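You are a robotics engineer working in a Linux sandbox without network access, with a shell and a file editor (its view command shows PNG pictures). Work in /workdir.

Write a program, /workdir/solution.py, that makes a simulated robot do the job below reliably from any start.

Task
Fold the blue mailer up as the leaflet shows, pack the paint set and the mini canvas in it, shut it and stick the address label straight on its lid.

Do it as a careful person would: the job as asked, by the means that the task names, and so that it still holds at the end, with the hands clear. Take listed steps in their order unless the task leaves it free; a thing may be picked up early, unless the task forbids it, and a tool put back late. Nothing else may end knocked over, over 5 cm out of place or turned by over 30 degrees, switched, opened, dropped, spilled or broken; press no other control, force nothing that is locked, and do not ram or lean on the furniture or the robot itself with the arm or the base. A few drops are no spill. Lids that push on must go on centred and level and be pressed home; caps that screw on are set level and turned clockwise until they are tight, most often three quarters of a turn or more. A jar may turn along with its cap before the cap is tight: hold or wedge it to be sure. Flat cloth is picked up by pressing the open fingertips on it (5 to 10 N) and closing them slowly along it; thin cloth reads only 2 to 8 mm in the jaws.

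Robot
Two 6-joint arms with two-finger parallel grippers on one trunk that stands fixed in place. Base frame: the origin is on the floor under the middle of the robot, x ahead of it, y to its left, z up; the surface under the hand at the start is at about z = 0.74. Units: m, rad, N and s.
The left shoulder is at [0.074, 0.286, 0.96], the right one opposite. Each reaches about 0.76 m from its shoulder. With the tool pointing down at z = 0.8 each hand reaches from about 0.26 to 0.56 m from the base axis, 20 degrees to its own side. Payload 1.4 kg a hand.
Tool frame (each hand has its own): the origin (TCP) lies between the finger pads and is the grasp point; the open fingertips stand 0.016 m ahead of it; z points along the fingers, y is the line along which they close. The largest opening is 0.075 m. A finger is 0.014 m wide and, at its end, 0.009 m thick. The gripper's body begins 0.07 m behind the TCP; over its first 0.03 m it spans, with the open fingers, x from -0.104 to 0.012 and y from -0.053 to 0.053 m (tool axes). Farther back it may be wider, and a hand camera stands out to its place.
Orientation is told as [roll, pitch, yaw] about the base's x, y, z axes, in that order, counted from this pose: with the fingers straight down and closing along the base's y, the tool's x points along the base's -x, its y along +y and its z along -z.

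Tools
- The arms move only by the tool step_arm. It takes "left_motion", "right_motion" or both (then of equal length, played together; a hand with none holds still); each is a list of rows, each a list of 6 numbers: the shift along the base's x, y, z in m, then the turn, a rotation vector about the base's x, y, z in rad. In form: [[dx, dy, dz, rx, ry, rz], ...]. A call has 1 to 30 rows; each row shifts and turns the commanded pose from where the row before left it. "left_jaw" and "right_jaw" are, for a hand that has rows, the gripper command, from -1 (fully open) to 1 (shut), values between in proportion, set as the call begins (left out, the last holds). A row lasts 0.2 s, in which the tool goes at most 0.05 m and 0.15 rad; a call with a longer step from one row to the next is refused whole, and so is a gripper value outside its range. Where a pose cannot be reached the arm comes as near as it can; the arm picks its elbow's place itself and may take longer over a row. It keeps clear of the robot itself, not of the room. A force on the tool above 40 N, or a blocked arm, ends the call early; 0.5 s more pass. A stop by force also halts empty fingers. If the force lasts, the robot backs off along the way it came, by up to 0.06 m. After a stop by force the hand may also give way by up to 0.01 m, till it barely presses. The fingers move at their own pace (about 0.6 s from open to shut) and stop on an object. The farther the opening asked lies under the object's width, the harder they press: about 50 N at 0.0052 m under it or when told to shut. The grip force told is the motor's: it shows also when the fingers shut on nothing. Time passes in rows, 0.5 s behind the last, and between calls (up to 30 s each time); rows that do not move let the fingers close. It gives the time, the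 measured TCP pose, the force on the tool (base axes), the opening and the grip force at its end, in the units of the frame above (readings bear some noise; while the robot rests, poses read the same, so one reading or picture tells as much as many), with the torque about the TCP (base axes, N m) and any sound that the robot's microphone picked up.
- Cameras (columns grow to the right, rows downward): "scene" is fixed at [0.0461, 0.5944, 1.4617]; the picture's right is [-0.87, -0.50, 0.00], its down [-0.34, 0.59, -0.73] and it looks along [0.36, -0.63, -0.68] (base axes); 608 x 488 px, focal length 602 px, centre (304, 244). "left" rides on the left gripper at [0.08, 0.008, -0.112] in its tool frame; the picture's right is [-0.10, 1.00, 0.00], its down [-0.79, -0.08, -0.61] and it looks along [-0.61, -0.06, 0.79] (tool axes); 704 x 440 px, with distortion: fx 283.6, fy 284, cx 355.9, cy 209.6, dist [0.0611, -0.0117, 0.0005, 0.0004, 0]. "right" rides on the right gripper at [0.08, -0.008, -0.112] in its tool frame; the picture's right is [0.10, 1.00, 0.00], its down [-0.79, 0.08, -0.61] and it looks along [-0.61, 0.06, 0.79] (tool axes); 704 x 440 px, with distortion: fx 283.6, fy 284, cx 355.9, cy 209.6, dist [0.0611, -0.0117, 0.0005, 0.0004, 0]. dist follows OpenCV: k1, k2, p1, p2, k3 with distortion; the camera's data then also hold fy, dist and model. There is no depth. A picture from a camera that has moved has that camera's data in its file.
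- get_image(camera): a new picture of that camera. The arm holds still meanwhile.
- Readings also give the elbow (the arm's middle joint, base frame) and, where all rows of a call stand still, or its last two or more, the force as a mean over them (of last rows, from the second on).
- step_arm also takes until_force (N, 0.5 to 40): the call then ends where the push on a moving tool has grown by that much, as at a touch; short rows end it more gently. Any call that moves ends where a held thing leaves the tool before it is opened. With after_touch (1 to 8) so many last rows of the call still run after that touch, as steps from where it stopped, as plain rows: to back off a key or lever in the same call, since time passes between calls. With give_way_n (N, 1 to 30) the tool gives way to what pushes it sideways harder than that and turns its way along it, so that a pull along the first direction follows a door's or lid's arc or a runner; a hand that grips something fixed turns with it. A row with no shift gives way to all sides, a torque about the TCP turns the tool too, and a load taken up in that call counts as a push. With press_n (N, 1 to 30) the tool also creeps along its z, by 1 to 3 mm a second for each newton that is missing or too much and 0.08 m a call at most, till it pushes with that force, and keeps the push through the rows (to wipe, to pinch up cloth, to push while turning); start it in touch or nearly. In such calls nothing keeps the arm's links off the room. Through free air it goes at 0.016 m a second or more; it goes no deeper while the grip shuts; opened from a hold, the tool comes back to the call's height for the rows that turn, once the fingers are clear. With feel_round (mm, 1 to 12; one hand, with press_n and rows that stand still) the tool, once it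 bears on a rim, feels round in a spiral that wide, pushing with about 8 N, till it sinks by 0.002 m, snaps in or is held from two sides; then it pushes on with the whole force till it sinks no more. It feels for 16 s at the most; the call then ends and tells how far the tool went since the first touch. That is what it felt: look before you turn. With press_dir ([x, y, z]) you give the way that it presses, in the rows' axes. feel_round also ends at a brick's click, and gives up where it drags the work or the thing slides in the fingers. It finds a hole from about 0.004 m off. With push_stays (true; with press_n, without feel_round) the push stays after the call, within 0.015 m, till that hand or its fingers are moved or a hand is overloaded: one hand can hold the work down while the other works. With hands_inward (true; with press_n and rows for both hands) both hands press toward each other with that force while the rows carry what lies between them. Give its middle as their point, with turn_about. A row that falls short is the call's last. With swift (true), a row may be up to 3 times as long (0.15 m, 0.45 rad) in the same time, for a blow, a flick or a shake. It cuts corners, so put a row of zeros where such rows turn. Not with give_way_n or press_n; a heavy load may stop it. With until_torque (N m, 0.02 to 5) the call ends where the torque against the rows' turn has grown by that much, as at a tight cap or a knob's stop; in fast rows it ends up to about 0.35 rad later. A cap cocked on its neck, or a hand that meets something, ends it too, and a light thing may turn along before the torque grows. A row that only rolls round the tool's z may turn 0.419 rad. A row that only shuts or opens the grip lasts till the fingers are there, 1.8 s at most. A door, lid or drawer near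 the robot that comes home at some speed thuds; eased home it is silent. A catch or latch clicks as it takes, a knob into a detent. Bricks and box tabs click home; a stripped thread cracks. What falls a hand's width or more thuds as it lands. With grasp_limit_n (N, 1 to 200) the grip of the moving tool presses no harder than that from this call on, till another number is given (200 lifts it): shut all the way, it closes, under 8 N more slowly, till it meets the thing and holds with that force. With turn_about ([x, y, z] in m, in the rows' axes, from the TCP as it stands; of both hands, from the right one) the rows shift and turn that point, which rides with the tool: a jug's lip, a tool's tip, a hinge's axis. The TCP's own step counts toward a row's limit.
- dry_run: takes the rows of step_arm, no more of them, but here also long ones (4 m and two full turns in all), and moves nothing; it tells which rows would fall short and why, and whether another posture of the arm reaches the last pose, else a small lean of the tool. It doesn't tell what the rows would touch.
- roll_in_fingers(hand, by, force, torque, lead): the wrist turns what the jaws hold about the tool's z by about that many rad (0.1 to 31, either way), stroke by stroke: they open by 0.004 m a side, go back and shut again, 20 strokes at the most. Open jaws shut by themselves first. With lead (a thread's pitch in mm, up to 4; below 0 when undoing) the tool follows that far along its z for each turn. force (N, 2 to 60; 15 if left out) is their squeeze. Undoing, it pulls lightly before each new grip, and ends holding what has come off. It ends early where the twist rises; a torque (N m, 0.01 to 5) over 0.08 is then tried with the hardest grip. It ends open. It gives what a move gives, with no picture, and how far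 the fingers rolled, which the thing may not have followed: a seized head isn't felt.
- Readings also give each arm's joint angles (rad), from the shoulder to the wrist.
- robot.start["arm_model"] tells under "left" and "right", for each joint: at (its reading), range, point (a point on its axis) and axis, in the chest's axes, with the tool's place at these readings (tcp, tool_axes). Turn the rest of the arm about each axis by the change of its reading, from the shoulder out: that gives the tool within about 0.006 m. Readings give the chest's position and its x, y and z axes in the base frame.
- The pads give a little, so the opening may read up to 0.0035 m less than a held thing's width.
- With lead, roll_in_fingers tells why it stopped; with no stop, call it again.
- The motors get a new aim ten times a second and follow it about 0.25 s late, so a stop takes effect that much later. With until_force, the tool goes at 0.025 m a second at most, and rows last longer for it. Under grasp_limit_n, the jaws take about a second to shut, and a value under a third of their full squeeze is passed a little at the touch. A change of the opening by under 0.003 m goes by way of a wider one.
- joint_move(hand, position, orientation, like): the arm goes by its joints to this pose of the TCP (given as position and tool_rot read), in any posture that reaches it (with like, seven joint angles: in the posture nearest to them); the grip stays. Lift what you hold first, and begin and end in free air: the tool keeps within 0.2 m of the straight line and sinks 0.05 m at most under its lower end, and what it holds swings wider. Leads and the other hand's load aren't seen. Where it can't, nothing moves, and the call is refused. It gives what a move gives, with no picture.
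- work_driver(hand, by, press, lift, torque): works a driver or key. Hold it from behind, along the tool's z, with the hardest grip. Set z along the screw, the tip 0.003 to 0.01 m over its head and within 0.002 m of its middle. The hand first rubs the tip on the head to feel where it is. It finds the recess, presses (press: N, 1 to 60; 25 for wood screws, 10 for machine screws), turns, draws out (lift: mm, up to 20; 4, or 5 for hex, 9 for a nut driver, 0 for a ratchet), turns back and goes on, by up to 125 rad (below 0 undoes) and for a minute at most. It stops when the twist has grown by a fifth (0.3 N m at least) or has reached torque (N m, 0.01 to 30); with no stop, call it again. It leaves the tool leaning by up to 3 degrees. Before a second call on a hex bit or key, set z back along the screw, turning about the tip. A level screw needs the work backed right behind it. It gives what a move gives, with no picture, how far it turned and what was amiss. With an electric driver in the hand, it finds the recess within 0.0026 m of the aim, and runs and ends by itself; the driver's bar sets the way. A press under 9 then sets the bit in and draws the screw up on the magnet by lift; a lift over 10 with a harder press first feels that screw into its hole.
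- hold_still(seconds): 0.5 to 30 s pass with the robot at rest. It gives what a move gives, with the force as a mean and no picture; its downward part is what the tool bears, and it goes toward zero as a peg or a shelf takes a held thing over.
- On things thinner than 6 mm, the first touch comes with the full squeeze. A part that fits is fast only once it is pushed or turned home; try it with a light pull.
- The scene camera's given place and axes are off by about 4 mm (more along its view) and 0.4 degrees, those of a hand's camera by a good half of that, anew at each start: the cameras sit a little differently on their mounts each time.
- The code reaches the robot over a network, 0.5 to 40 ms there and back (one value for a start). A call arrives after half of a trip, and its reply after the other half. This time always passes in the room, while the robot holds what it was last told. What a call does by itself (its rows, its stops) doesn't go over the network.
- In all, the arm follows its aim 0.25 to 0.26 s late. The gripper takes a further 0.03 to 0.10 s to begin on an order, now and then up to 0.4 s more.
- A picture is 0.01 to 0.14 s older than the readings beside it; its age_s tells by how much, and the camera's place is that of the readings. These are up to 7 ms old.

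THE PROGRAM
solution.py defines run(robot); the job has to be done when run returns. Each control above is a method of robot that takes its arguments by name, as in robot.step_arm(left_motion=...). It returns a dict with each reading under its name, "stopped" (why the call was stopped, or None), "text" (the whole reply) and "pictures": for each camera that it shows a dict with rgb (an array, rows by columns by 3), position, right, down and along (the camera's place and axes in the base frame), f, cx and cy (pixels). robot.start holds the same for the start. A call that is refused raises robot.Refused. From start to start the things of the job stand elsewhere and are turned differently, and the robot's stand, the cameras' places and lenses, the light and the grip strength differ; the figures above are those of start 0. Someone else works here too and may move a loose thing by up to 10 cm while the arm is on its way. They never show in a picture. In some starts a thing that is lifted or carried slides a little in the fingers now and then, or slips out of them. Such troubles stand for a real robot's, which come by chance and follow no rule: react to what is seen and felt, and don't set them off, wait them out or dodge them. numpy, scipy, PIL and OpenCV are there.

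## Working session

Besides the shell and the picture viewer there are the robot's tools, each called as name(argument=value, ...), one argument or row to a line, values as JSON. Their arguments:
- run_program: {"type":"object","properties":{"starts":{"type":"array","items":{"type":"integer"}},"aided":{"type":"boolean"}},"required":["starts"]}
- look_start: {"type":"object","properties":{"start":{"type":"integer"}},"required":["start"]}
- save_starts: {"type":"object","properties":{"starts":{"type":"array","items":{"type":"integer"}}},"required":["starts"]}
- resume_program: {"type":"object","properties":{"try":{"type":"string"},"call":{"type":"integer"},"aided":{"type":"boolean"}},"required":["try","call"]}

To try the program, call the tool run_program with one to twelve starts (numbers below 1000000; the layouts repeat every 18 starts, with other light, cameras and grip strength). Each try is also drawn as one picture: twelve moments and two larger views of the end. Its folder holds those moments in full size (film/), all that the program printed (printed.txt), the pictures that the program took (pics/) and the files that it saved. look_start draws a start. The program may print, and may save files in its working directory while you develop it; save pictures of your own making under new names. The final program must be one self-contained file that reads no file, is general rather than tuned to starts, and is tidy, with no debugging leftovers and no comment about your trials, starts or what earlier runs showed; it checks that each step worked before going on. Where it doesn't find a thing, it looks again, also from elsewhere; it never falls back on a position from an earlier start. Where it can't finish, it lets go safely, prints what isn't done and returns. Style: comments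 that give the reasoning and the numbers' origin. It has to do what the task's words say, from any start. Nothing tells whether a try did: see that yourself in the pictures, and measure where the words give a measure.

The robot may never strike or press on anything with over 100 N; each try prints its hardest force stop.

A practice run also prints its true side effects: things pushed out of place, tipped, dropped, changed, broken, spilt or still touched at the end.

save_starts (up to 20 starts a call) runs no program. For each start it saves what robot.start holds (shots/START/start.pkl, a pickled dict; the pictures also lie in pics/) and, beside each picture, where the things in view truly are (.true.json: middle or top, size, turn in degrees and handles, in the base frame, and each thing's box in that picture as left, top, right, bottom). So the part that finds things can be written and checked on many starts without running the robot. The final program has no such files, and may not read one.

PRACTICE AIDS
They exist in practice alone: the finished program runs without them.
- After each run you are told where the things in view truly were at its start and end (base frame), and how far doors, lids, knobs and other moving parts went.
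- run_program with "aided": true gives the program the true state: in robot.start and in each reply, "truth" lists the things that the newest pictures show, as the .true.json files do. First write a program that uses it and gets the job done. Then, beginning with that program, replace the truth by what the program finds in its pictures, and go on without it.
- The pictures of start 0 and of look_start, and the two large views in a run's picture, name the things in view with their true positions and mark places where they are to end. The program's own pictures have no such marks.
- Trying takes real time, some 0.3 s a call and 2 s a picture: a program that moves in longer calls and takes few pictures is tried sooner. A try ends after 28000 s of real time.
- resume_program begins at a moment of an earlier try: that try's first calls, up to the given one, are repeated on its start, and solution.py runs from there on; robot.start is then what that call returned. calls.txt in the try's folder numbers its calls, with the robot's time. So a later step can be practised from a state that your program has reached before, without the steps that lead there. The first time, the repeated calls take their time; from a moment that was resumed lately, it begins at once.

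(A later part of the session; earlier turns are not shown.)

run_program(
  starts=[75,76,77,78,79,80,81,82],
  aided=true,
)

```text
start 75: the program ran to its end; ended at 1408 s after 916 calls; force stops 8, the hardest at 50 N; side effects: none; picture: runs/086_start75/film.png
truly, at the start (base frame, m): blue mailer middle [0.438, -0.005, 0.742], turned 53.0 degrees; paint set middle [0.485, -0.377, 0.749], turned -128.0 degrees; blue mailer inside top [0.435, -0.002, 0.743], turned 53.0 degrees; mini canvas middle [0.346, -0.29, 0.748], turned 64.0 degrees; address label middle [0.406, 0.266, 0.815], turned -107.0 degrees; blue mailer left inner wall middle [0.327, -0.15, 0.742], turned to -0.0 degrees (shut 90.0, open 0.0); blue mailer left wall top middle [0.347, -0.125, 0.742], turned to -0.0 degrees (shut 90.0, open 0.0); blue mailer left outer wall middle [0.366, -0.099, 0.742], turned to -0.0 degrees (shut 90.0, open 0.0); blue mailer left front ear middle [0.435, -0.136, 0.742], turned to -0.0 degrees (shut 90.0, open 0.0); blue mailer tuck flap middle [0.255, 0.133, 0.742], turned to 0.0 degrees (shut 90.0, open 0.0); blue mailer lid middle [0.314, 0.089, 0.742], turned to -0.0 degrees (shut 90.0, open 0.0); blue mailer left lid wing middle [0.255, 0.011, 0.742], turned to -0.0 degrees (shut 90.0, open 0.0); blue mailer left back ear middle [0.312, -0.043, 0.742], turned to -0.0 degrees (shut 90.0, open 0.0); blue mailer back wall middle [0.375, 0.043, 0.742], turned to -0.0 degrees (shut 90.0, open 0.0); blue mailer right lid wing middle [0.373, 0.168, 0.742], turned to -0.0 degrees (shut 90.0, open 0.0); easel cheek middle [0.381, -0.508, 0.827], turned -90.0 degrees
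truly, at the end (base frame, m): address label middle [0.433, -0.066, 0.804], turned -145.0 degrees; easel cheek middle [0.381, -0.508, 0.827], turned -90.0 degrees; easel cheek middle [0.381, -0.55, 0.827], turned -90.0 degrees; easel parts holder middle [0.38, -0.55, 0.749], turned -90.0 degrees; cross bar middle [0.38, -0.592, 0.764], turned 0.0 degrees; label feeder middle [0.452, 0.252, 0.777], turned -107.0 degrees; blue mailer right wall top middle [0.375, -0.099, 0.801], turned to 83.5 degrees (shut 90.0, open 0.0); blue mailer right outer wall middle [0.372, -0.101, 0.771], turned to 89.6 degrees (shut 90.0, open 0.0); blue mailer right lid wing middle [0.381, -0.093, 0.781], turned to 89.1 degrees (shut 90.0, open 0.0); easel foot middle [0.375, -0.735, 0.752], turned -90.0 degrees; blue mailer right front ear middle [0.357, -0.073, 0.772], turned to 89.4 degrees (shut 90.0, open 0.0); blue mailer back wall middle [0.472, -0.088, 0.771], turned to 91.3 degrees (shut 90.0, open 0.0)
truly, parts that move: blue mailer left inner wall turns from 90 (shut) to 0 (open) degrees: -0 at the start, -0.3 to 110 on the way, 98.6 at the end; blue mailer left wall top turns from 90 (shut) to 0 (open) degrees: -0 at the start, -0 to 100.4 on the way, 80.6 at the end; blue mailer left outer wall turns from 90 (shut) to 0 (open) degrees: -0 at the start, -0.2 to 90.4 on the way, 89.6 at the end; blue mailer left front ear turns from 90 (shut) to 0 (open) degrees: -0 at the start, -50 to 143.5 on the way, 89.4 at the end; blue mailer tuck flap turns from 90 (shut) to 0 (open) degrees: 0 at the start, 0 to 128.8 on the way, 92.1 at the end; blue mailer lid turns from 90 (shut) to 0 (open) degrees: -0 at the start, -104.8 to 91.6 on the way, 86.1 at the end; blue mailer left lid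 wing turns from 90 (shut) to 0 (open) degrees: -0 at the start, -0 to 160.4 on the way, 89.1 at the end; blue mailer left back ear turns from 90 (shut) to 0 (open) degrees: -0 at the start, -78.8 to 90 on the way, 90 at the end

start 76: the program ran to its end; ended at 1338 s after 822 calls; force stops 1, the hardest at 40 N; side effects: none; picture: runs/086_start76/film.png
truly, at the start (base frame, m): blue mailer middle [0.295, -0.082, 0.741], turned -79.0 degrees; paint set middle [0.488, -0.398, 0.749], turned -180.0 degrees; blue mailer inside top [0.298, -0.081, 0.743], turned -79.0 degrees; mini canvas middle [0.471, -0.295, 0.748], turned 128.0 degrees; address label middle [0.465, 0.283, 0.815], turned -108.0 degrees; blue mailer left outer wall middle [0.273, 0.034, 0.741], turned to -0.0 degrees (shut 90.0, open 0.0); blue mailer right inner wall middle [0.328, -0.262, 0.741], turned to -0.0 degrees (shut 90.0, open 0.0); blue mailer left wall top middle [0.267, 0.066, 0.741], turned to -0.0 degrees (shut 90.0, open 0.0); blue mailer right wall top middle [0.322, -0.23, 0.741], turned to -0.0 degrees (shut 90.0, open 0.0); blue mailer left inner wall middle [0.261, 0.098, 0.741], turned to -0.0 degrees (shut 90.0, open 0.0); blue mailer left back ear middle [0.351, 0.037, 0.741], turned to 0.0 degrees (shut 90.0, open 0.0); blue mailer left front ear middle [0.199, 0.009, 0.741], turned to -0.0 degrees (shut 90.0, open 0.0); blue mailer right outer wall middle [0.316, -0.198, 0.741], turned to -0.0 degrees (shut 90.0, open 0.0); blue mailer right front ear middle [0.238, -0.2, 0.741], turned to -0.0 degrees (shut 90.0, open 0.0); blue mailer right back ear middle [0.39, -0.172, 0.741], turned to 0.0 degrees (shut 90.0, open 0.0); blue mailer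 back wall middle [0.372, -0.068, 0.741], turned to -0.0 degrees (shut 90.0, open 0.0)
truly, at the end (base frame, m): blue mailer middle [0.404, 0.031, 0.741], turned 59.0 degrees; address label middle [0.411, 0.049, 0.8], turned -119.0 degrees; easel cheek middle [0.331, -0.508, 0.827], turned -90.0 degrees; easel cheek middle [0.331, -0.55, 0.827], turned -90.0 degrees; cross bar middle [0.33, -0.592, 0.764], turned 0.0 degrees; easel parts holder middle [0.33, -0.55, 0.749], turned -90.0 degrees; easel foot middle [0.325, -0.735, 0.752], turned -90.0 degrees; label feeder middle [0.511, 0.269, 0.777], turned -108.0 degrees; blue mailer right wall top middle [0.448, 0.104, 0.801], turned to 86.1 degrees (shut 90.0, open 0.0); blue mailer right outer wall middle [0.45, 0.107, 0.771], turned to 89.5 degrees (shut 90.0, open 0.0); blue mailer right lid wing middle [0.442, 0.096, 0.777], turned to 95.1 degrees (shut 90.0, open 0.0); blue mailer right inner wall middle [0.446, 0.101, 0.772], turned to 93.2 degrees (shut 90.0, open 0.0); blue mailer back wall middle [0.363, 0.056, 0.771], turned to 91.1 degrees (shut 90.0, open 0.0); blue mailer right front ear middle [0.475, 0.088, 0.772], turned to 89.4 degrees (shut 90.0, open 0.0); blue mailer lid middle [0.404, 0.031, 0.798], turned to 91.7 degrees (shut 90.0, open 0.0)
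truly, parts that move: blue mailer left outer wall turns from 90 (shut) to 0 (open) degrees: -0 at the start, -0.3 to 89.7 on the way, 89.6 at the end; blue mailer right inner wall turns from 90 (shut) to 0 (open) degrees: -0 at the start, -0 to 108 on the way, 93.2 at the end; blue mailer left wall top turns from 90 (shut) to 0 (open) degrees: -0 at the start, -0 to 108 on the way, 82.5 at the end; blue mailer right wall top turns from 90 (shut) to 0 (open) degrees: -0 at the start, -0 to 104.9 on the way, 86.1 at the end; blue mailer left inner wall turns from 90 (shut) to 0 (open) degrees: -0 at the start, -0 to 99.8 on the way, 96.7 at the end; blue mailer left back ear turns from 90 (shut) to 0 (open) degrees: 0 at the start, -77.8 to 145.4 on the way, 89.4 at the end; blue mailer left front ear turns from 90 (shut) to 0 (open) degrees: -0 at the start, -74.3 to 144.9 on the way, 89.4 at the end; blue mailer right outer wall turns from 90 (shut) to 0 (open) degrees: -0 at the start, -0.7 to 90.4 on the way, 89.5 at the end

start 77: the program ran to its end; ended at 1158 s after 740 calls; force stops 1, the hardest at 40 N; side effects: none; picture: runs/086_start77/film.png
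truly, at the start (base frame, m): blue mailer middle [0.421, 0.09, 0.741], turned -123.0 degrees; paint set middle [0.453, -0.285, 0.749], turned 134.0 degrees; blue mailer inside top [0.425, 0.088, 0.743], turned -123.0 degrees; mini canvas middle [0.441, -0.152, 0.748], turned 21.0 degrees; address label middle [0.399, 0.395, 0.815], turned -87.0 degrees; blue mailer right inner wall middle [0.322, -0.063, 0.741], turned to -0.0 degrees (shut 90.0, open 0.0); blue mailer right wall top middle [0.34, -0.036, 0.741], turned to -0.0 degrees (shut 90.0, open 0.0); blue mailer right outer wall middle [0.358, -0.009, 0.741], turned to -0.0 degrees (shut 90.0, open 0.0); blue mailer front wall middle [0.356, 0.133, 0.741], turned to 0.0 degrees (shut 90.0, open 0.0); blue mailer right back ear middle [0.429, -0.041, 0.741], turned to 0.0 degrees (shut 90.0, open 0.0); blue mailer right front ear middle [0.299, 0.043, 0.741], turned to -0.0 degrees (shut 90.0, open 0.0); blue mailer left front ear middle [0.414, 0.221, 0.741], turned to -0.0 degrees (shut 90.0, open 0.0); blue mailer right lid wing middle [0.499, -0.076, 0.741], turned to 0.0 degrees (shut 90.0, open 0.0); blue mailer left outer wall middle [0.485, 0.19, 0.741], turned to -0.0 degrees (shut 90.0, open 0.0); blue mailer back wall middle [0.488, 0.048, 0.741], turned to -0.0 degrees (shut 90.0, open 0.0); blue mailer left wall top middle [0.503, 0.217, 0.741], turned to -0.0 degrees (shut 90.0, open 0.0)
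truly, at the end (base frame, m): blue mailer middle [0.372, 0.023, 0.741], turned 49.0 degrees; paint set middle [0.374, 0.024, 0.752], turned -134.0 degrees; blue mailer inside top [0.369, 0.025, 0.743], turned 49.0 degrees; mini canvas middle [0.374, 0.027, 0.769], turned 48.0 degrees; address label middle [0.399, 0.395, 0.815], turned -87.0 degrees; easel cheek middle [0.431, -0.408, 0.827], turned -90.0 degrees; easel cheek middle [0.431, -0.45, 0.827], turned -90.0 degrees; label feeder middle [0.447, 0.397, 0.777], turned -87.0 degrees; cross bar middle [0.43, -0.492, 0.764], turned 0.0 degrees; easel parts holder middle [0.43, -0.45, 0.749], turned -90.0 degrees; easel foot middle [0.425, -0.635, 0.752], turned -90.0 degrees; blue mailer right back ear middle [0.408, 0.104, 0.769], turned to 89.4 degrees (shut 90.0, open 0.0); blue mailer right wall top middle [0.428, 0.087, 0.801], turned to 81.6 degrees (shut 90.0, open 0.0); blue mailer left front ear middle [0.339, -0.062, 0.772], turned to 89.4 degrees (shut 90.0, open 0.0); blue mailer left wall top middle [0.316, -0.042, 0.801], turned to 83.1 degrees (shut 90.0, open 0.0); blue mailer back wall middle [0.336, 0.054, 0.771], turned to 91.3 degrees (shut 90.0, open 0.0)
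truly, parts that move: blue mailer right inner wall turns from 90 (shut) to 0 (open) degrees: -0 at the start, -0.4 to 111 on the way, 97.6 at the end; blue mailer right wall top turns from 90 (shut) to 0 (open) degrees: -0 at the start, -0 to 105.9 on the way, 81.6 at the end; blue mailer right outer wall turns from 90 (shut) to 0 (open) degrees: -0 at the start, -0.7 to 90.4 on the way, 89.6 at the end; blue mailer front wall turns from 90 (shut) to 0 (open) degrees: 0 at the start, 0 to 155.8 on the way, 83.2 at the end; blue mailer right back ear turns from 90 (shut) to 0 (open) degrees: 0 at the start, -78.8 to 145.5 on the way, 89.4 at the end; blue mailer right front ear turns from 90 (shut) to 0 (open) degrees: -0 at the start, -61.1 to 144.2 on the way, 90 at the end; blue mailer left front ear turns from 90 (shut) to 0 (open) degrees: -0 at the start, -61.1 to 143.8 on the way, 89.4 at the end; blue mailer right lid wing turns from 90 (shut) to 0 (open) degrees: 0 at the start, 0 to 160.3 on the way, 91.1 at the end

start 78: the program ran to its end; ended at 1084 s after 724 calls; force stops 3, the hardest at 46 N; side effects: none; picture: runs/086_start78/film.png
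truly, at the start (base frame, m): blue mailer middle [0.296, -0.065, 0.741], turned -103.0 degrees; paint set middle [0.489, -0.286, 0.749], turned 37.0 degrees; blue mailer inside top [0.3, -0.066, 0.743], turned -103.0 degrees; mini canvas middle [0.348, -0.342, 0.748], turned -163.0 degrees; address label middle [0.437, 0.217, 0.815], turned -102.0 degrees; blue mailer left front ear middle [0.244, 0.056, 0.741], turned to -0.0 degrees (shut 90.0, open 0.0); blue mailer left outer wall middle [0.322, 0.05, 0.741], turned to -0.0 degrees (shut 90.0, open 0.0); blue mailer left wall top middle [0.329, 0.082, 0.741], turned to -0.0 degrees (shut 90.0, open 0.0); blue mailer front wall middle [0.22, -0.047, 0.741], turned to 0.0 degrees (shut 90.0, open 0.0); blue mailer left inner wall middle [0.336, 0.114, 0.741], turned to -0.0 degrees (shut 90.0, open 0.0); blue mailer left back ear middle [0.394, 0.022, 0.741], turned to 0.0 degrees (shut 90.0, open 0.0); blue mailer back wall middle [0.373, -0.082, 0.741], turned to -0.0 degrees (shut 90.0, open 0.0); blue mailer right back ear middle [0.348, -0.185, 0.741], turned to 0.0 degrees (shut 90.0, open 0.0); blue mailer right wall top middle [0.263, -0.212, 0.741], turned to -0.0 degrees (shut 90.0, open 0.0); blue mailer right inner wall middle [0.256, -0.243, 0.741], turned to -0.0 degrees (shut 90.0, open 0.0); blue mailer right front ear middle [0.197, -0.151, 0.741], turned to -0.0 degrees (shut 90.0, open 0.0)
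truly, at the end (base frame, m): blue mailer middle [0.359, -0.18, 0.741], turned -141.0 degrees; paint set middle [0.493, -0.292, 0.749], turned 36.0 degrees; blue mailer inside top [0.361, -0.184, 0.743], turned -141.0 degrees; mini canvas middle [0.348, -0.342, 0.748], turned -163.0 degrees; address label middle [0.437, 0.217, 0.815], turned -102.0 degrees; easel cheek middle [0.331, -0.508, 0.827], turned -90.0 degrees; blue mailer right lid wing middle [0.353, -0.297, 0.84], turned to 87.9 degrees (shut 90.0, open 0.0); easel cheek middle [0.331, -0.55, 0.827], turned -90.0 degrees; blue mailer tuck flap middle [0.443, -0.284, 0.867], turned to 76.5 degrees (shut 90.0, open 0.0); blue mailer right wall top middle [0.293, -0.234, 0.801], turned to 82.9 degrees (shut 90.0, open 0.0); easel parts holder middle [0.33, -0.55, 0.749], turned -90.0 degrees; blue mailer right back ear middle [0.312, -0.257, 0.771], turned to 89.4 degrees (shut 90.0, open 0.0); cross bar middle [0.33, -0.592, 0.764], turned 0.0 degrees; blue mailer lid middle [0.419, -0.255, 0.821], turned to -60.6 degrees (shut 90.0, open 0.0); blue mailer right outer wall middle [0.29, -0.236, 0.771], turned to 89.5 degrees (shut 90.0, open 0.0); blue mailer back wall middle [0.391, -0.22, 0.771], turned to 86.1 degrees (shut 90.0, open 0.0)
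truly, parts that move: blue mailer left front ear turns from 90 (shut) to 0 (open) degrees: -0 at the start, -68.1 to 145.4 on the way, 89.4 at the end; blue mailer left outer wall turns from 90 (shut) to 0 (open) degrees: -0 at the start, -0.3 to 90.4 on the way, 89.5 at the end; blue mailer left wall top turns from 90 (shut) to 0 (open) degrees: -0 at the start, -0 to 109.5 on the way, 84.8 at the end; blue mailer front wall turns from 90 (shut) to 0 (open) degrees: 0 at the start, 0 to 157.7 on the way, 88.3 at the end; blue mailer left inner wall turns from 90 (shut) to 0 (open) degrees: -0 at the start, -0 to 108.7 on the way, 94.4 at the end; blue mailer left back ear turns from 90 (shut) to 0 (open) degrees: 0 at the start, -78.7 to 145.3 on the way, 89.4 at the end; blue mailer back wall turns from 90 (shut) to 0 (open) degrees: -0 at the start, -0.2 to 162.6 on the way, 86.1 at the end; blue mailer right back ear turns from 90 (shut) to 0 (open) degrees: 0 at the start, -78.7 to 144.1 on the way, 89.4 at the end

start 79: the program ran to its end; ended at 836 s after 588 calls; force stops 4, the hardest at 40 N; side effects: none; picture: runs/086_start79/film.png
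truly, at the start (base frame, m): blue mailer middle [0.362, -0.031, 0.741], turned -110.0 degrees; paint set middle [0.493, -0.265, 0.75], turned 102.0 degrees; blue mailer inside top [0.366, -0.032, 0.743], turned -110.0 degrees; mini canvas middle [0.409, -0.436, 0.748], turned 106.0 degrees; address label middle [0.53, 0.19, 0.815], turned -84.0 degrees; blue mailer right inner wall middle [0.298, -0.202, 0.741], turned to -0.0 degrees (shut 90.0, open 0.0); blue mailer right wall top middle [0.309, -0.172, 0.741], turned to -0.0 degrees (shut 90.0, open 0.0); blue mailer right outer wall middle [0.321, -0.141, 0.741], turned to -0.0 degrees (shut 90.0, open 0.0); blue mailer right back ear middle [0.397, -0.157, 0.741], turned to 0.0 degrees (shut 90.0, open 0.0); blue mailer right front ear middle [0.253, -0.104, 0.741], turned to -0.0 degrees (shut 90.0, open 0.0); blue mailer right lid wing middle [0.473, -0.177, 0.741], turned to -0.0 degrees (shut 90.0, open 0.0); blue mailer back wall middle [0.436, -0.058, 0.741], turned to -0.0 degrees (shut 90.0, open 0.0); blue mailer left inner wall middle [0.425, 0.141, 0.741], turned to 0.0 degrees (shut 90.0, open 0.0); blue mailer front wall middle [0.289, -0.004, 0.741], turned to 0.0 degrees (shut 90.0, open 0.0); blue mailer left front ear middle [0.327, 0.096, 0.741], turned to -0.0 degrees (shut 90.0, open 0.0); blue mailer lid middle [0.508, -0.085, 0.741], turned to -0.0 degrees (shut 90.0, open 0.0)
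truly, at the end (base frame, m): blue mailer middle [0.317, 0.135, 0.741], turned 163.0 degrees; paint set middle [0.525, -0.484, 0.749], turned 120.0 degrees; blue mailer inside top [0.316, 0.131, 0.743], turned 163.0 degrees; mini canvas middle [0.408, -0.451, 0.748], turned 101.0 degrees; address label middle [0.508, 0.2, 0.771], turned -85.0 degrees; easel cheek middle [0.381, -0.558, 0.827], turned -90.0 degrees; easel cheek middle [0.381, -0.6, 0.827], turned -90.0 degrees; blue mailer right front ear middle [0.247, 0.207, 0.777], turned to 82.9 degrees (shut 90.0, open 0.0); blue mailer right inner wall middle [0.189, 0.174, 0.798], turned to 55.3 degrees (shut 90.0, open 0.0); blue mailer front wall middle [0.336, 0.198, 0.765], turned to 53.9 degrees (shut 90.0, open 0.0); easel parts holder middle [0.38, -0.6, 0.749], turned -90.0 degrees; blue mailer right wall top middle [0.18, 0.176, 0.77], turned to 34.0 degrees (shut 90.0, open 0.0); cross bar middle [0.38, -0.642, 0.764], turned 0.0 degrees; blue mailer right outer wall middle [0.207, 0.168, 0.754], turned to 25.1 degrees (shut 90.0, open 0.0); blue mailer right lid wing middle [0.224, 0.089, 0.847], turned to 91.9 degrees (shut 90.0, open 0.0); blue mailer left front ear middle [0.414, 0.156, 0.777], turned to 86.2 degrees (shut 90.0, open 0.0)
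truly, parts that move: blue mailer right inner wall turns from 90 (shut) to 0 (open) degrees: -0 at the start, -0.1 to 101.5 on the way, 55.3 at the end; blue mailer right wall top turns from 90 (shut) to 0 (open) degrees: -0 at the start, -0 to 102.2 on the way, 34 at the end; blue mailer right outer wall turns from 90 (shut) to 0 (open) degrees: -0 at the start, -0.6 to 34.3 on the way, 25.1 at the end; blue mailer right back ear turns from 90 (shut) to 0 (open) degrees: 0 at the start, -78.8 to 1.5 on the way, -45.1 at the end; blue mailer right front ear turns from 90 (shut) to 0 (open) degrees: -0 at the start, -75.6 to 140.8 on the way, 82.9 at the end; blue mailer right lid wing turns from 90 (shut) to 0 (open) degrees: -0 at the start, -0 to 160.7 on the way, 91.9 at the end; blue mailer back wall turns from 90 (shut) to 0 (open) degrees: -0 at the start, -0.2 to 162.9 on the way, 91.2 at the end; blue mailer left inner wall turns from 90 (shut) to 0 (open) degrees: 0 at the start, -0.4 to 74.7 on the way, 36 at the end

start 80: the program ran to its end; ended at 1245 s after 783 calls; force stops 4, the hardest at 40 N; side effects: none; picture: runs/086_start80/film.png
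truly, at the start (base frame, m): blue mailer middle [0.346, 0.087, 0.741], turned -81.0 degrees; paint set middle [0.423, -0.217, 0.749], turned -72.0 degrees; blue mailer inside top [0.35, 0.087, 0.743], turned -81.0 degrees; mini canvas middle [0.323, -0.234, 0.748], turned -78.0 degrees; address label middle [0.511, 0.295, 0.815], turned -74.0 degrees; blue mailer left front ear middle [0.253, 0.179, 0.741], turned to -0.0 degrees (shut 90.0, open 0.0); blue mailer right front ear middle [0.286, -0.03, 0.741], turned to -0.0 degrees (shut 90.0, open 0.0); blue mailer left outer wall middle [0.327, 0.203, 0.741], turned to -0.0 degrees (shut 90.0, open 0.0); blue mailer front wall middle [0.268, 0.074, 0.741], turned to 0.0 degrees (shut 90.0, open 0.0); blue mailer left wall top middle [0.322, 0.236, 0.741], turned to -0.0 degrees (shut 90.0, open 0.0); blue mailer right wall top middle [0.369, -0.062, 0.741], turned to -0.0 degrees (shut 90.0, open 0.0); blue mailer right inner wall middle [0.374, -0.094, 0.741], turned to -0.0 degrees (shut 90.0, open 0.0); blue mailer left back ear middle [0.405, 0.204, 0.741], turned to 0.0 degrees (shut 90.0, open 0.0); blue mailer right outer wall middle [0.364, -0.03, 0.741], turned to -0.0 degrees (shut 90.0, open 0.0); blue mailer left inner wall middle [0.317, 0.267, 0.741], turned to -0.0 degrees (shut 90.0, open 0.0); blue mailer back wall middle [0.423, 0.099, 0.741], turned to -0.0 degrees (shut 90.0, open 0.0)
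truly, at the end (base frame, m): blue mailer middle [0.375, 0.043, 0.741], turned -45.0 degrees; address label middle [0.384, 0.03, 0.8], turned -45.0 degrees; easel cheek middle [0.381, -0.408, 0.827], turned -90.0 degrees; easel cheek middle [0.381, -0.45, 0.827], turned -90.0 degrees; cross bar middle [0.38, -0.492, 0.764], turned 0.0 degrees; easel parts holder middle [0.38, -0.45, 0.749], turned -90.0 degrees; easel foot middle [0.375, -0.635, 0.752], turned -90.0 degrees
truly, parts that move: blue mailer left front ear turns from 90 (shut) to 0 (open) degrees: -0 at the start, -57.5 to 145.5 on the way, 89.4 at the end; blue mailer right front ear turns from 90 (shut) to 0 (open) degrees: -0 at the start, -57.5 to 145 on the way, 89.4 at the end; blue mailer left outer wall turns from 90 (shut) to 0 (open) degrees: -0 at the start, -0.3 to 90.4 on the way, 89.6 at the end; blue mailer front wall turns from 90 (shut) to 0 (open) degrees: 0 at the start, 0 to 154.4 on the way, 87.1 at the end; blue mailer left wall top turns from 90 (shut) to 0 (open) degrees: -0 at the start, -0 to 100.8 on the way, 82.8 at the end; blue mailer right wall top turns from 90 (shut) to 0 (open) degrees: -0 at the start, -0 to 107.6 on the way, 85.6 at the end; blue mailer right inner wall turns from 90 (shut) to 0 (open) degrees: -0 at the start, -0 to 109.5 on the way, 93.6 at the end; blue mailer left back ear turns from 90 (shut) to 0 (open) degrees: 0 at the start, -78.8 to 143.5 on the way, 89.4 at the end

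start 81: the program ran to its end; ended at 131 s after 101 calls; force stops 0; side effects: none; picture: runs/086_start81/film.png
truly, at the start (base frame, m): blue mailer middle [0.514, -0.089, 0.742], turned 33.0 degrees; paint set middle [0.506, -0.414, 0.749], turned -70.0 degrees; blue mailer inside top [0.512, -0.086, 0.743], turned 33.0 degrees; mini canvas middle [0.354, -0.437, 0.748], turned 107.0 degrees; address label middle [0.453, 0.245, 0.815], turned -90.0 degrees; blue mailer left inner wall middle [0.361, -0.189, 0.742], turned to -0.0 degrees (shut 90.0, open 0.0); blue mailer left front ear middle [0.467, -0.212, 0.742], turned to -0.0 degrees (shut 90.0, open 0.0); blue mailer left wall top middle [0.388, -0.172, 0.742], turned to -0.0 degrees (shut 90.0, open 0.0); blue mailer left outer wall middle [0.415, -0.154, 0.742], turned to -0.0 degrees (shut 90.0, open 0.0); easel cheek middle [0.431, -0.558, 0.827], turned -90.0 degrees; blue mailer left back ear middle [0.383, -0.083, 0.742], turned to -0.0 degrees (shut 90.0, open 0.0); label feeder middle [0.501, 0.245, 0.777], turned -90.0 degrees; blue mailer front wall middle [0.557, -0.155, 0.742], turned to -0.0 degrees (shut 90.0, open 0.0); easel cheek middle [0.431, -0.6, 0.827], turned -90.0 degrees; blue mailer left lid wing middle [0.347, -0.013, 0.742], turned to -0.0 degrees (shut 90.0, open 0.0); easel parts holder middle [0.43, -0.6, 0.749], turned -90.0 degrees
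truly, at the end (base frame, m): blue mailer middle [0.514, -0.089, 0.742], turned 33.0 degrees; paint set middle [0.539, -0.48, 0.749], turned 0.0 degrees; blue mailer inside top [0.512, -0.086, 0.743], turned 33.0 degrees; mini canvas middle [0.357, -0.485, 0.748], turned 61.0 degrees; address label middle [0.453, 0.245, 0.815], turned -90.0 degrees; label feeder middle [0.501, 0.245, 0.777], turned -90.0 degrees; easel cheek middle [0.431, -0.558, 0.827], turned -90.0 degrees; easel cheek middle [0.431, -0.6, 0.827], turned -90.0 degrees; blue mailer tuck flap middle [0.389, 0.102, 0.742], turned to 0.0 degrees (shut 90.0, open 0.0); cross bar middle [0.43, -0.642, 0.764], turned 0.0 degrees; easel parts holder middle [0.43, -0.6, 0.749], turned -90.0 degrees
truly, parts that move: blue mailer left inner wall turns from 90 (shut) to 0 (open) degrees: -0 at the start, -0 to -0 on the way, -0 at the end; blue mailer left front ear turns from 90 (shut) to 0 (open) degrees: -0 at the start, -0 to -0 on the way, -0 at the end; blue mailer left wall top turns from 90 (shut) to 0 (open) degrees: -0 at the start, -0 to -0 on the way, -0 at the end; blue mailer left outer wall turns from 90 (shut) to 0 (open) degrees: -0 at the start, -0 to -0 on the way, -0 at the end; blue mailer left back ear turns from 90 (shut) to 0 (open) degrees: -0 at the start, -0 to -0 on the way, -0 at the end; blue mailer front wall turns from 90 (shut) to 0 (open) degrees: -0 at the start, -0 to -0 on the way, -0 at the end; blue mailer left lid wing turns from 90 (shut) to 0 (open) degrees: -0 at the start, -0 to -0 on the way, -0 at the end; blue mailer back wall turns from 90 (shut) to 0 (open) degrees: -0 at the start, -0 to -0 on the way, -0 at the end

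start 82: the program ran to its end; ended at 1157 s after 732 calls; force stops 0; side effects: none; picture: runs/086_start82/film.png
truly, at the start (base frame, m): blue mailer middle [0.41, -0.138, 0.742], turned -11.0 degrees; paint set middle [0.496, -0.4, 0.749], turned 36.0 degrees; blue mailer inside top [0.411, -0.134, 0.743], turned -11.0 degrees; mini canvas middle [0.255, -0.41, 0.748], turned 147.0 degrees; address label middle [0.353, 0.245, 0.815], turned -90.0 degrees; blue mailer left back ear middle [0.32, -0.042, 0.742], turned to -0.0 degrees (shut 90.0, open 0.0); blue mailer left lid wing middle [0.343, 0.033, 0.742], turned to -0.0 degrees (shut 90.0, open 0.0); blue mailer left wall top middle [0.262, -0.109, 0.742], turned to -0.0 degrees (shut 90.0, open 0.0); blue mailer left inner wall middle [0.231, -0.103, 0.742], turned to -0.0 degrees (shut 90.0, open 0.0); blue mailer left outer wall middle [0.294, -0.115, 0.742], turned to -0.0 degrees (shut 90.0, open 0.0); blue mailer left front ear middle [0.291, -0.193, 0.742], turned to -0.0 degrees (shut 90.0, open 0.0); blue mailer back wall middle [0.425, -0.061, 0.742], turned to -0.0 degrees (shut 90.0, open 0.0); blue mailer lid middle [0.44, 0.015, 0.742], turned to -0.0 degrees (shut 90.0, open 0.0); blue mailer front wall middle [0.395, -0.215, 0.742], turned to -0.0 degrees (shut 90.0, open 0.0); blue mailer tuck flap middle [0.454, 0.086, 0.742], turned to 0.0 degrees (shut 90.0, open 0.0); easel cheek middle [0.331, -0.558, 0.827], turned -90.0 degrees
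truly, at the end (base frame, m): address label middle [0.404, -0.162, 0.802], turned -123.0 degrees; easel cheek middle [0.331, -0.558, 0.827], turned -90.0 degrees; blue mailer left wall top middle [0.345, -0.249, 0.801], turned to 83.4 degrees (shut 90.0, open 0.0); easel cheek middle [0.331, -0.6, 0.827], turned -90.0 degrees; blue mailer left outer wall middle [0.343, -0.252, 0.771], turned to 89.6 degrees (shut 90.0, open 0.0); blue mailer left lid wing middle [0.349, -0.242, 0.779], turned to 89.0 degrees (shut 90.0, open 0.0); blue mailer left inner wall middle [0.347, -0.246, 0.773], turned to 95.9 degrees (shut 90.0, open 0.0); easel parts holder middle [0.33, -0.6, 0.749], turned -90.0 degrees; label feeder middle [0.401, 0.245, 0.777], turned -90.0 degrees; cross bar middle [0.33, -0.642, 0.764], turned 0.0 degrees; blue mailer lid middle [0.391, -0.178, 0.8], turned to 88.7 degrees (shut 90.0, open 0.0); blue mailer front wall middle [0.435, -0.206, 0.771], turned to 85.1 degrees (shut 90.0, open 0.0); blue mailer back wall middle [0.351, -0.151, 0.771], turned to 91.3 degrees (shut 90.0, open 0.0); blue mailer right wall top middle [0.438, -0.106, 0.801], turned to 84.0 degrees (shut 90.0, open 0.0); blue mailer right inner wall middle [0.436, -0.109, 0.773], turned to 95.2 degrees (shut 90.0, open 0.0); blue mailer right outer wall middle [0.44, -0.103, 0.771], turned to 89.5 degrees (shut 90.0, open 0.0)
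truly, parts that move: blue mailer left back ear turns from 90 (shut) to 0 (open) degrees: -0 at the start, -78.8 to 144.5 on the way, 89.3 at the end; blue mailer left lid wing turns from 90 (shut) to 0 (open) degrees: -0 at the start, -0 to 161.6 on the way, 89 at the end; blue mailer left wall top turns from 90 (shut) to 0 (open) degrees: -0 at the start, -0 to 103.7 on the way, 83.4 at the end; blue mailer left inner wall turns from 90 (shut) to 0 (open) degrees: -0 at the start, -0.5 to 112.7 on the way, 95.9 at the end; blue mailer left outer wall turns from 90 (shut) to 0 (open) degrees: -0 at the start, -0.4 to 90.1 on the way, 89.6 at the end; blue mailer left front ear turns from 90 (shut) to 0 (open) degrees: -0 at the start, -69.4 to 145.6 on the way, 89.4 at the end; blue mailer back wall turns from 90 (shut) to 0 (open) degrees: -0 at the start, -0.1 to 162.7 on the way, 91.3 at the end; blue mailer lid turns from 90 (shut) to 0 (open) degrees: -0 at the start, -100.7 to 91.5 on the way, 88.7 at the end
```

```bash
cd /workdir; W=170 ./f 'Stopped|!!|mailer is|askew|calibration|  t [0-9]' | grep -v "^  *t [0-9]"; for d in runs/086_*; do echo $d $(grep "== mark" $d/out.txt | tail -1) $(grep "  t " $d/out.txt | tail -1); done
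```

```text
## 086_start75
calibration 33 34 [1.11 1.79 1.52 1.04 1.84 1.66]
!! the jaws missed the lid
!! stopped in row 1 (right hand):  at 43 N (the readings are from after the stop); the commanded pose is now the measured one
!! the label has been moved
The mailer is folded, packed, shut and labelled.
## 086_start76
calibration 34 35 [1.6 1.47 1.47 1.34 1.79 1.56]
The mailer is folded, packed, shut and labelled.
## 086_start77
calibration 32 33 [1.06 1.26 1.11 1.27 1.21 1.36]
!! left hand out of reach, approached as far as the arm can: row 2 (row 2: the arm would meet the robot's body; short by 0.016 m and 0.0 rad)
Stopped because there is no room to stick the label on. Not done: stick the label on, press the label down.
## 086_start78
calibration 34 35 [1.6 1.51 1.2 1.35 1.79 1.8 ]
Stopped because there is no room to pack the paint set. Not done: pack the paint set, pack the canvas, shut the lid, stick the label on, press the label down.
## 086_start79
calibration 34 34 [1.75 1.21 1.32 1.44 1.5 1.47]
Stopped because there is no room to turn a back ear in. Not done: turn a back ear in, roll a side wall over, bend the tuck flap, pack the paint set, pack the canvas, shut
## 086_start80
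calibration 33 35 [1.37 1.64 1.61 1.29 1.55 1.7 ]
The mailer is folded, packed, shut and labelled.
## 086_start81
calibration 34 35 [1.17 1.57 1.47 1.17 1.56 1.76]
Stopped because there is no room to crease the front flap. Not done: crease the front flap, crease the tuck flap, crease the top flap, crease the wing flap, turn a front 
## 086_start82
calibration 34 35 [1.68 1.47 1.96 1.33 2.47 1.77]
The mailer is folded, packed, shut and labelled.
runs/086_start75 == mark k 896 t 1361 cpu 167
runs/086_start76 == mark k 806 t 1299 cpu 151
runs/086_start77 == mark z 737 t 1149 cpu 145
runs/086_start78 == mark z 719 t 1062 cpu 110
runs/086_start79 == mark z 585 t 827 cpu 70
runs/086_start80 == mark k 767 t 1204 cpu 107
runs/086_start81 == mark z 98 t 125 cpu 24
runs/086_start82 == mark k 716 t 1121 cpu 112
```

```bash
cd /workdir && cat > l <<'E'
#!/bin/bash
# l RUN : tidy log
sed 's/np.float64//g; s/\(\.[0-9][0-9][0-9]\)[0-9]\{5,\}/\1/g; s/  */ /g; s/the force on the tool passed its limit//; s/(the readings are from after.*//; s/The microphone[^:]*://g' runs/$1/out.txt
E
chmod +x l; ./l 086_start79 | cut -c1-200 | grep -v "^ t "; ./l 086_start81 | cut -c1-200
```

```text
calibration 34 34 [1.75 1.21 1.32 1.44 1.5 1.47]
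 quality paint set 0.541
 quality canvas 0.804
 quality label 0.565
 find paint set [174. 204. 0.] [1. 0.] -1 2 0
 find canvas [363. 182. 0.] [0. 2.] 0 0
 find label [-266. 79. 0.] [-2. 2.] 0 0
aside paint set [ 0.49 -0.26] right (-1, -12) [ 0.52 -0.48]
 quality paint set 0.799
 find paint set [175. 206. 0.] [ 2. -0.] 0 2 0
 quality paint set 0.789
 find paint set [368. 310. 0.] [3. 1.] 0 0
== mark a 83
-- crease the top flap right (22, -1)
 look 0 0.17 [ 0.36 -0.03] -110 top+=8 inner+=11 | riw=20 
 look 0 0.17 [ 0.35 -0.03] -111 top+=10 inner+=23 | riw=32 
 look 0 0.18 [ 0.35 -0.04] -111 top+=5 inner+=32 | riw=36 
 look 0 0.21 [ 0.35 -0.04] -111 top+=35 inner+=39 | riw=39 rwt=35 
 look 0 0.21 [ 0.35 -0.03] -111 top+=43 inner+=39 | riw=30 rwt=52 
-- crease the top flap left (-22, 1)
 look 0 0.16 [ 0.35 -0.02] -111 top-=9 inner-=11 | liw=20 
 look 0 0.18 [ 0.35 -0.02] -111 top-=12 inner-=21 | liw=33 
 look 0 0.21 [ 0.35 -0.03] -111 top-=36 inner-=36 | liw=38 lwt=34 
 look 0 0.22 [ 0.35 -0.03] -111 top-=43 inner-=39 | liw=28 lwt=54 
station [ 0.44 -0.13] 144 [28. 28. 23.21 28. ] 68.807
 slide right ('inner', 1) 4
 look 0 0.22 [ 0.38 -0.05] -133 | riw=38 
-- crease the front flap right (30, 1)
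 look 0 0.24 [ 0.38 -0.05] -133 front=22 frontE+=-11 frontE-=-1 ?front,frontE+,frontE- ERR frontE+:0/-11 | fw=20 
 stop 2 stopped in row 2 (right hand):  at 40
 look 0 0.30 [ 0.38 -0.05] -132 front=35 frontE+=-18 frontE-=11 ?frontE+,frontE- ERR frontE+:0/-18 frontE-:0/11 | fw=33 
 look 0 0.28 [ 0.38 -0.05] -132 front=64 frontE+=-5 frontE-=11 ?frontE- ERR frontE-:0/11 | fw=62 
 stop 2 stopped in row 1 (right hand):  at 40
 look 0 0.28 [ 0.4 -0.07] -129 front=76 frontE+=-5 frontE-=-1 ?frontE+,frontE- | fw=74 
 look 0 0.25 [ 0.42 -0.1 ] -128 front=81 frontE+=-2 frontE-=-3 ?frontE+,frontE- | fw=80 rwt=50 
 look 0 0.26 [ 0.42 -0.1 ] -128 front=81 frontE+=-0 frontE-=-3 ?frontE+,frontE- | 
 look 1 0.23 [ 0.42 -0.1 ] -128 front=81 frontE+=1 frontE-=5 ?frontE+ | 
 look 2 0.23 [ 0.42 -0.1 ] -128 front=81 frontE+=1 frontE-=5 | 
station [ 0.47 -0.16] 134 [23.87 28. 28. 28. ] 52.41
 slide right front 14
 look 0 0.31 [ 0.46 -0.15] 135 | 
-- crease the front flap right (30, 1)
 stop 2 stopped in row 2 (right hand):  at 40
 look 0 0.33 [ 0.45 -0.17] 136 front=85 frontE+=-7 frontE-=-8 ERR inner-:71/82 | fw=84 lfe=-7 rfe=-7 
 look 0 0.32 [ 0.45 -0.18] 136 front=90 frontE+=-28 frontE-=-28 ?frontE- ERR inner-:71/82 | fw=89 lfe=-28 rfe=-28 
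 look 0 0.30 [ 0.45 -0.18] 136 front=97 frontE+=-39 frontE-=-35 ?frontE- ERR inner-:71/82 | fw=95 lfe=-40 rfe=-40 
 look 0 0.31 [ 0.45 -0.18] 136 front=97 frontE+=-40 frontE-=-35 ?frontE- ERR inner-:70/82 | 
 look 1 0.32 [ 0.45 -0.18] 136 front=97 frontE+=-42 frontE-=-43 | lwt=52 
-- crease the tuck flap right (-25, -1)
 look 0 0.38 [ 0.45 -0.18] 136 tuck=23 ?frontE- | tf=22 
 look 0 0.42 [ 0.45 -0.18] 136 tuck=36 ?frontE- | tf=34 
 look 0 0.41 [ 0.45 -0.19] 135 tuck=44 ?frontE- ERR wing+:1/10 backE-:1/-8 | tf=41 
 look 0 0.37 [ 0.45 -0.19] 135 tuck=69 ERR wing+:1/12 backE-:1/-10 | tf=65 
station [ 0.49 -0.14] 135 [22.67 28. ] 44.639
 slide right ('inner', 1) 5
 look 0 0.33 [ 0.49 -0.14] 135 ERR wing+:1/14 backE-:1/-10 | 
-- crease the wing flap right (163.7, -1)
 look 0 0.45 [ 0.49 -0.14] 136 wing-=24 ?lid ERR wing+:1/13 | llw=24 
 look 0 0.49 [ 0.49 -0.14] 136 wing-=38 ?lid ERR wing+:1/12 | llw=37 
 look 0 0.36 [ 0.49 -0.14] 135 wing+=3 wing-=66 | llw=65 
 look 0 0.36 [ 0.49 -0.14] 135 wing-=95 | llw=96 
-- crease the wing flap right (163.7, 1)
 look 0 0.43 [ 0.49 -0.14] 135 wing+=23 | rlw=23 
 look 0 0.43 [ 0.49 -0.14] 136 wing+=37 | rlw=36 
 look 0 0.42 [ 0.49 -0.14] 137 wing+=65 | rlw=65 
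 look 0 0.40 [ 0.49 -0.14] 137 wing+=100 | rlw=96 
== mark b 499
station [ 0.37 -0.02] -141 [-1000. 22.77] 41.856
 slide right ('wing', 1) 12
 look 0 0.35 [ 0.37 -0.02] -141 ?inner+ | rlw=92 
 look 1 0.33 [ 0.37 -0.02] -141 wing+=90 | 
-- turn a front ear in left (-38.306, 0.022, -1, 0) ((('outer', 1), 116, 25), (50, 14), 90)
 look 0 0.26 [ 0.38 -0.02] -143 frontE-=86 | fw=89 lfe=86 liw=37 lwt=50 
station [ 0.38 -0.08] -98 [21.89] 32.657
 slide right ('inner', 1) 7
 look 0 0.39 [ 0.38 -0.08] -98 | 
-- turn a front ear in right (1.323, 0.080, 1, 8) ((('outer', -1), -116, -25), (230, 26), 135)
 look 0 0.57 [ 0.4 -0.07] -87 front=57 tuck=59 frontE+=76 outer+=47 top+=25 inner+=23 ?frontE+,outer+,top+,inner+ ERR inner+:121/94 outer+:31/47 | fw=53 liw=34 rfe=83 riw=56 row=31 rwt=34 
 look 1 0.40 [ 0.41 -0.07] -86 front=54 frontE+=81 outer+=27 | 
== mark c 552
station [0.32 0.13] 162 [10.98] 47.706
 slide left ('inner', -1) 16
 look 0 0.37 [0.32 0.13] 163 | liw=36 lwt=52 
-- fold the back wall right (-25, 1, 20) (('floor', 45, -18), (-90.0, 4.0), 0)
 back 171 170.927 167.499 [-25.3 10.7 81.8] [ 0. -3. 24.] bw=163 lbe=-79 l=-96 rbe=-79 tf=1
 look 0 0.38 [0.31 0.14] 163 back=88 lid=-49 tuck=20 backE+=-45 backE-=-41 | bw=91 lbe=-45 l=-52 rbe=-45 tf=20 
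== mark d 585
== mark z 585
Stopped because there is no room to turn a back ear in. Not done: turn a back ear in, roll a side wall over, bend the tuck flap, pack the paint set, pack the canvas, shut the lid, stick the label on, 
calibration 34 35 [1.17 1.57 1.47 1.17 1.56 1.76]
 quality paint set 0.661
 quality canvas 0.725
 quality label 0.67
 find paint set [-185. -266. 0.] [-3. 1.] 0 0
 find canvas [-326. -204. 0.] [-2. -0.] -2 0
 find label [132. 313. 0.] [2. 0.] 0 0
== mark a 71
 t 77 cpu 16
aside paint set [ 0.51 -0.41] right (1, -12) [ 0.54 -0.48]
 quality paint set 0.768
 find paint set [-185. -267. 0.] [-2. 1.] 0 0
 quality paint set 0.685
 find paint set [-194. -342. 0.] [-2. -2.] 0 0
aside canvas [ 0.36 -0.44] right (1, 0) [ 0.36 -0.48]
 quality canvas 0.836
 find canvas [-324. -205. 0.] [-0. -1.] 0 0
 quality canvas 0.866
 find canvas [-349. -247. 0.] [-1. -1.] 0 0
== mark z 98
 t 125 cpu 24
Stopped because there is no room to crease the front flap. Not done: crease the front flap, crease the tuck flap, crease the top flap, crease the wing flap, turn a front ear in, fold the back wall, tu
```

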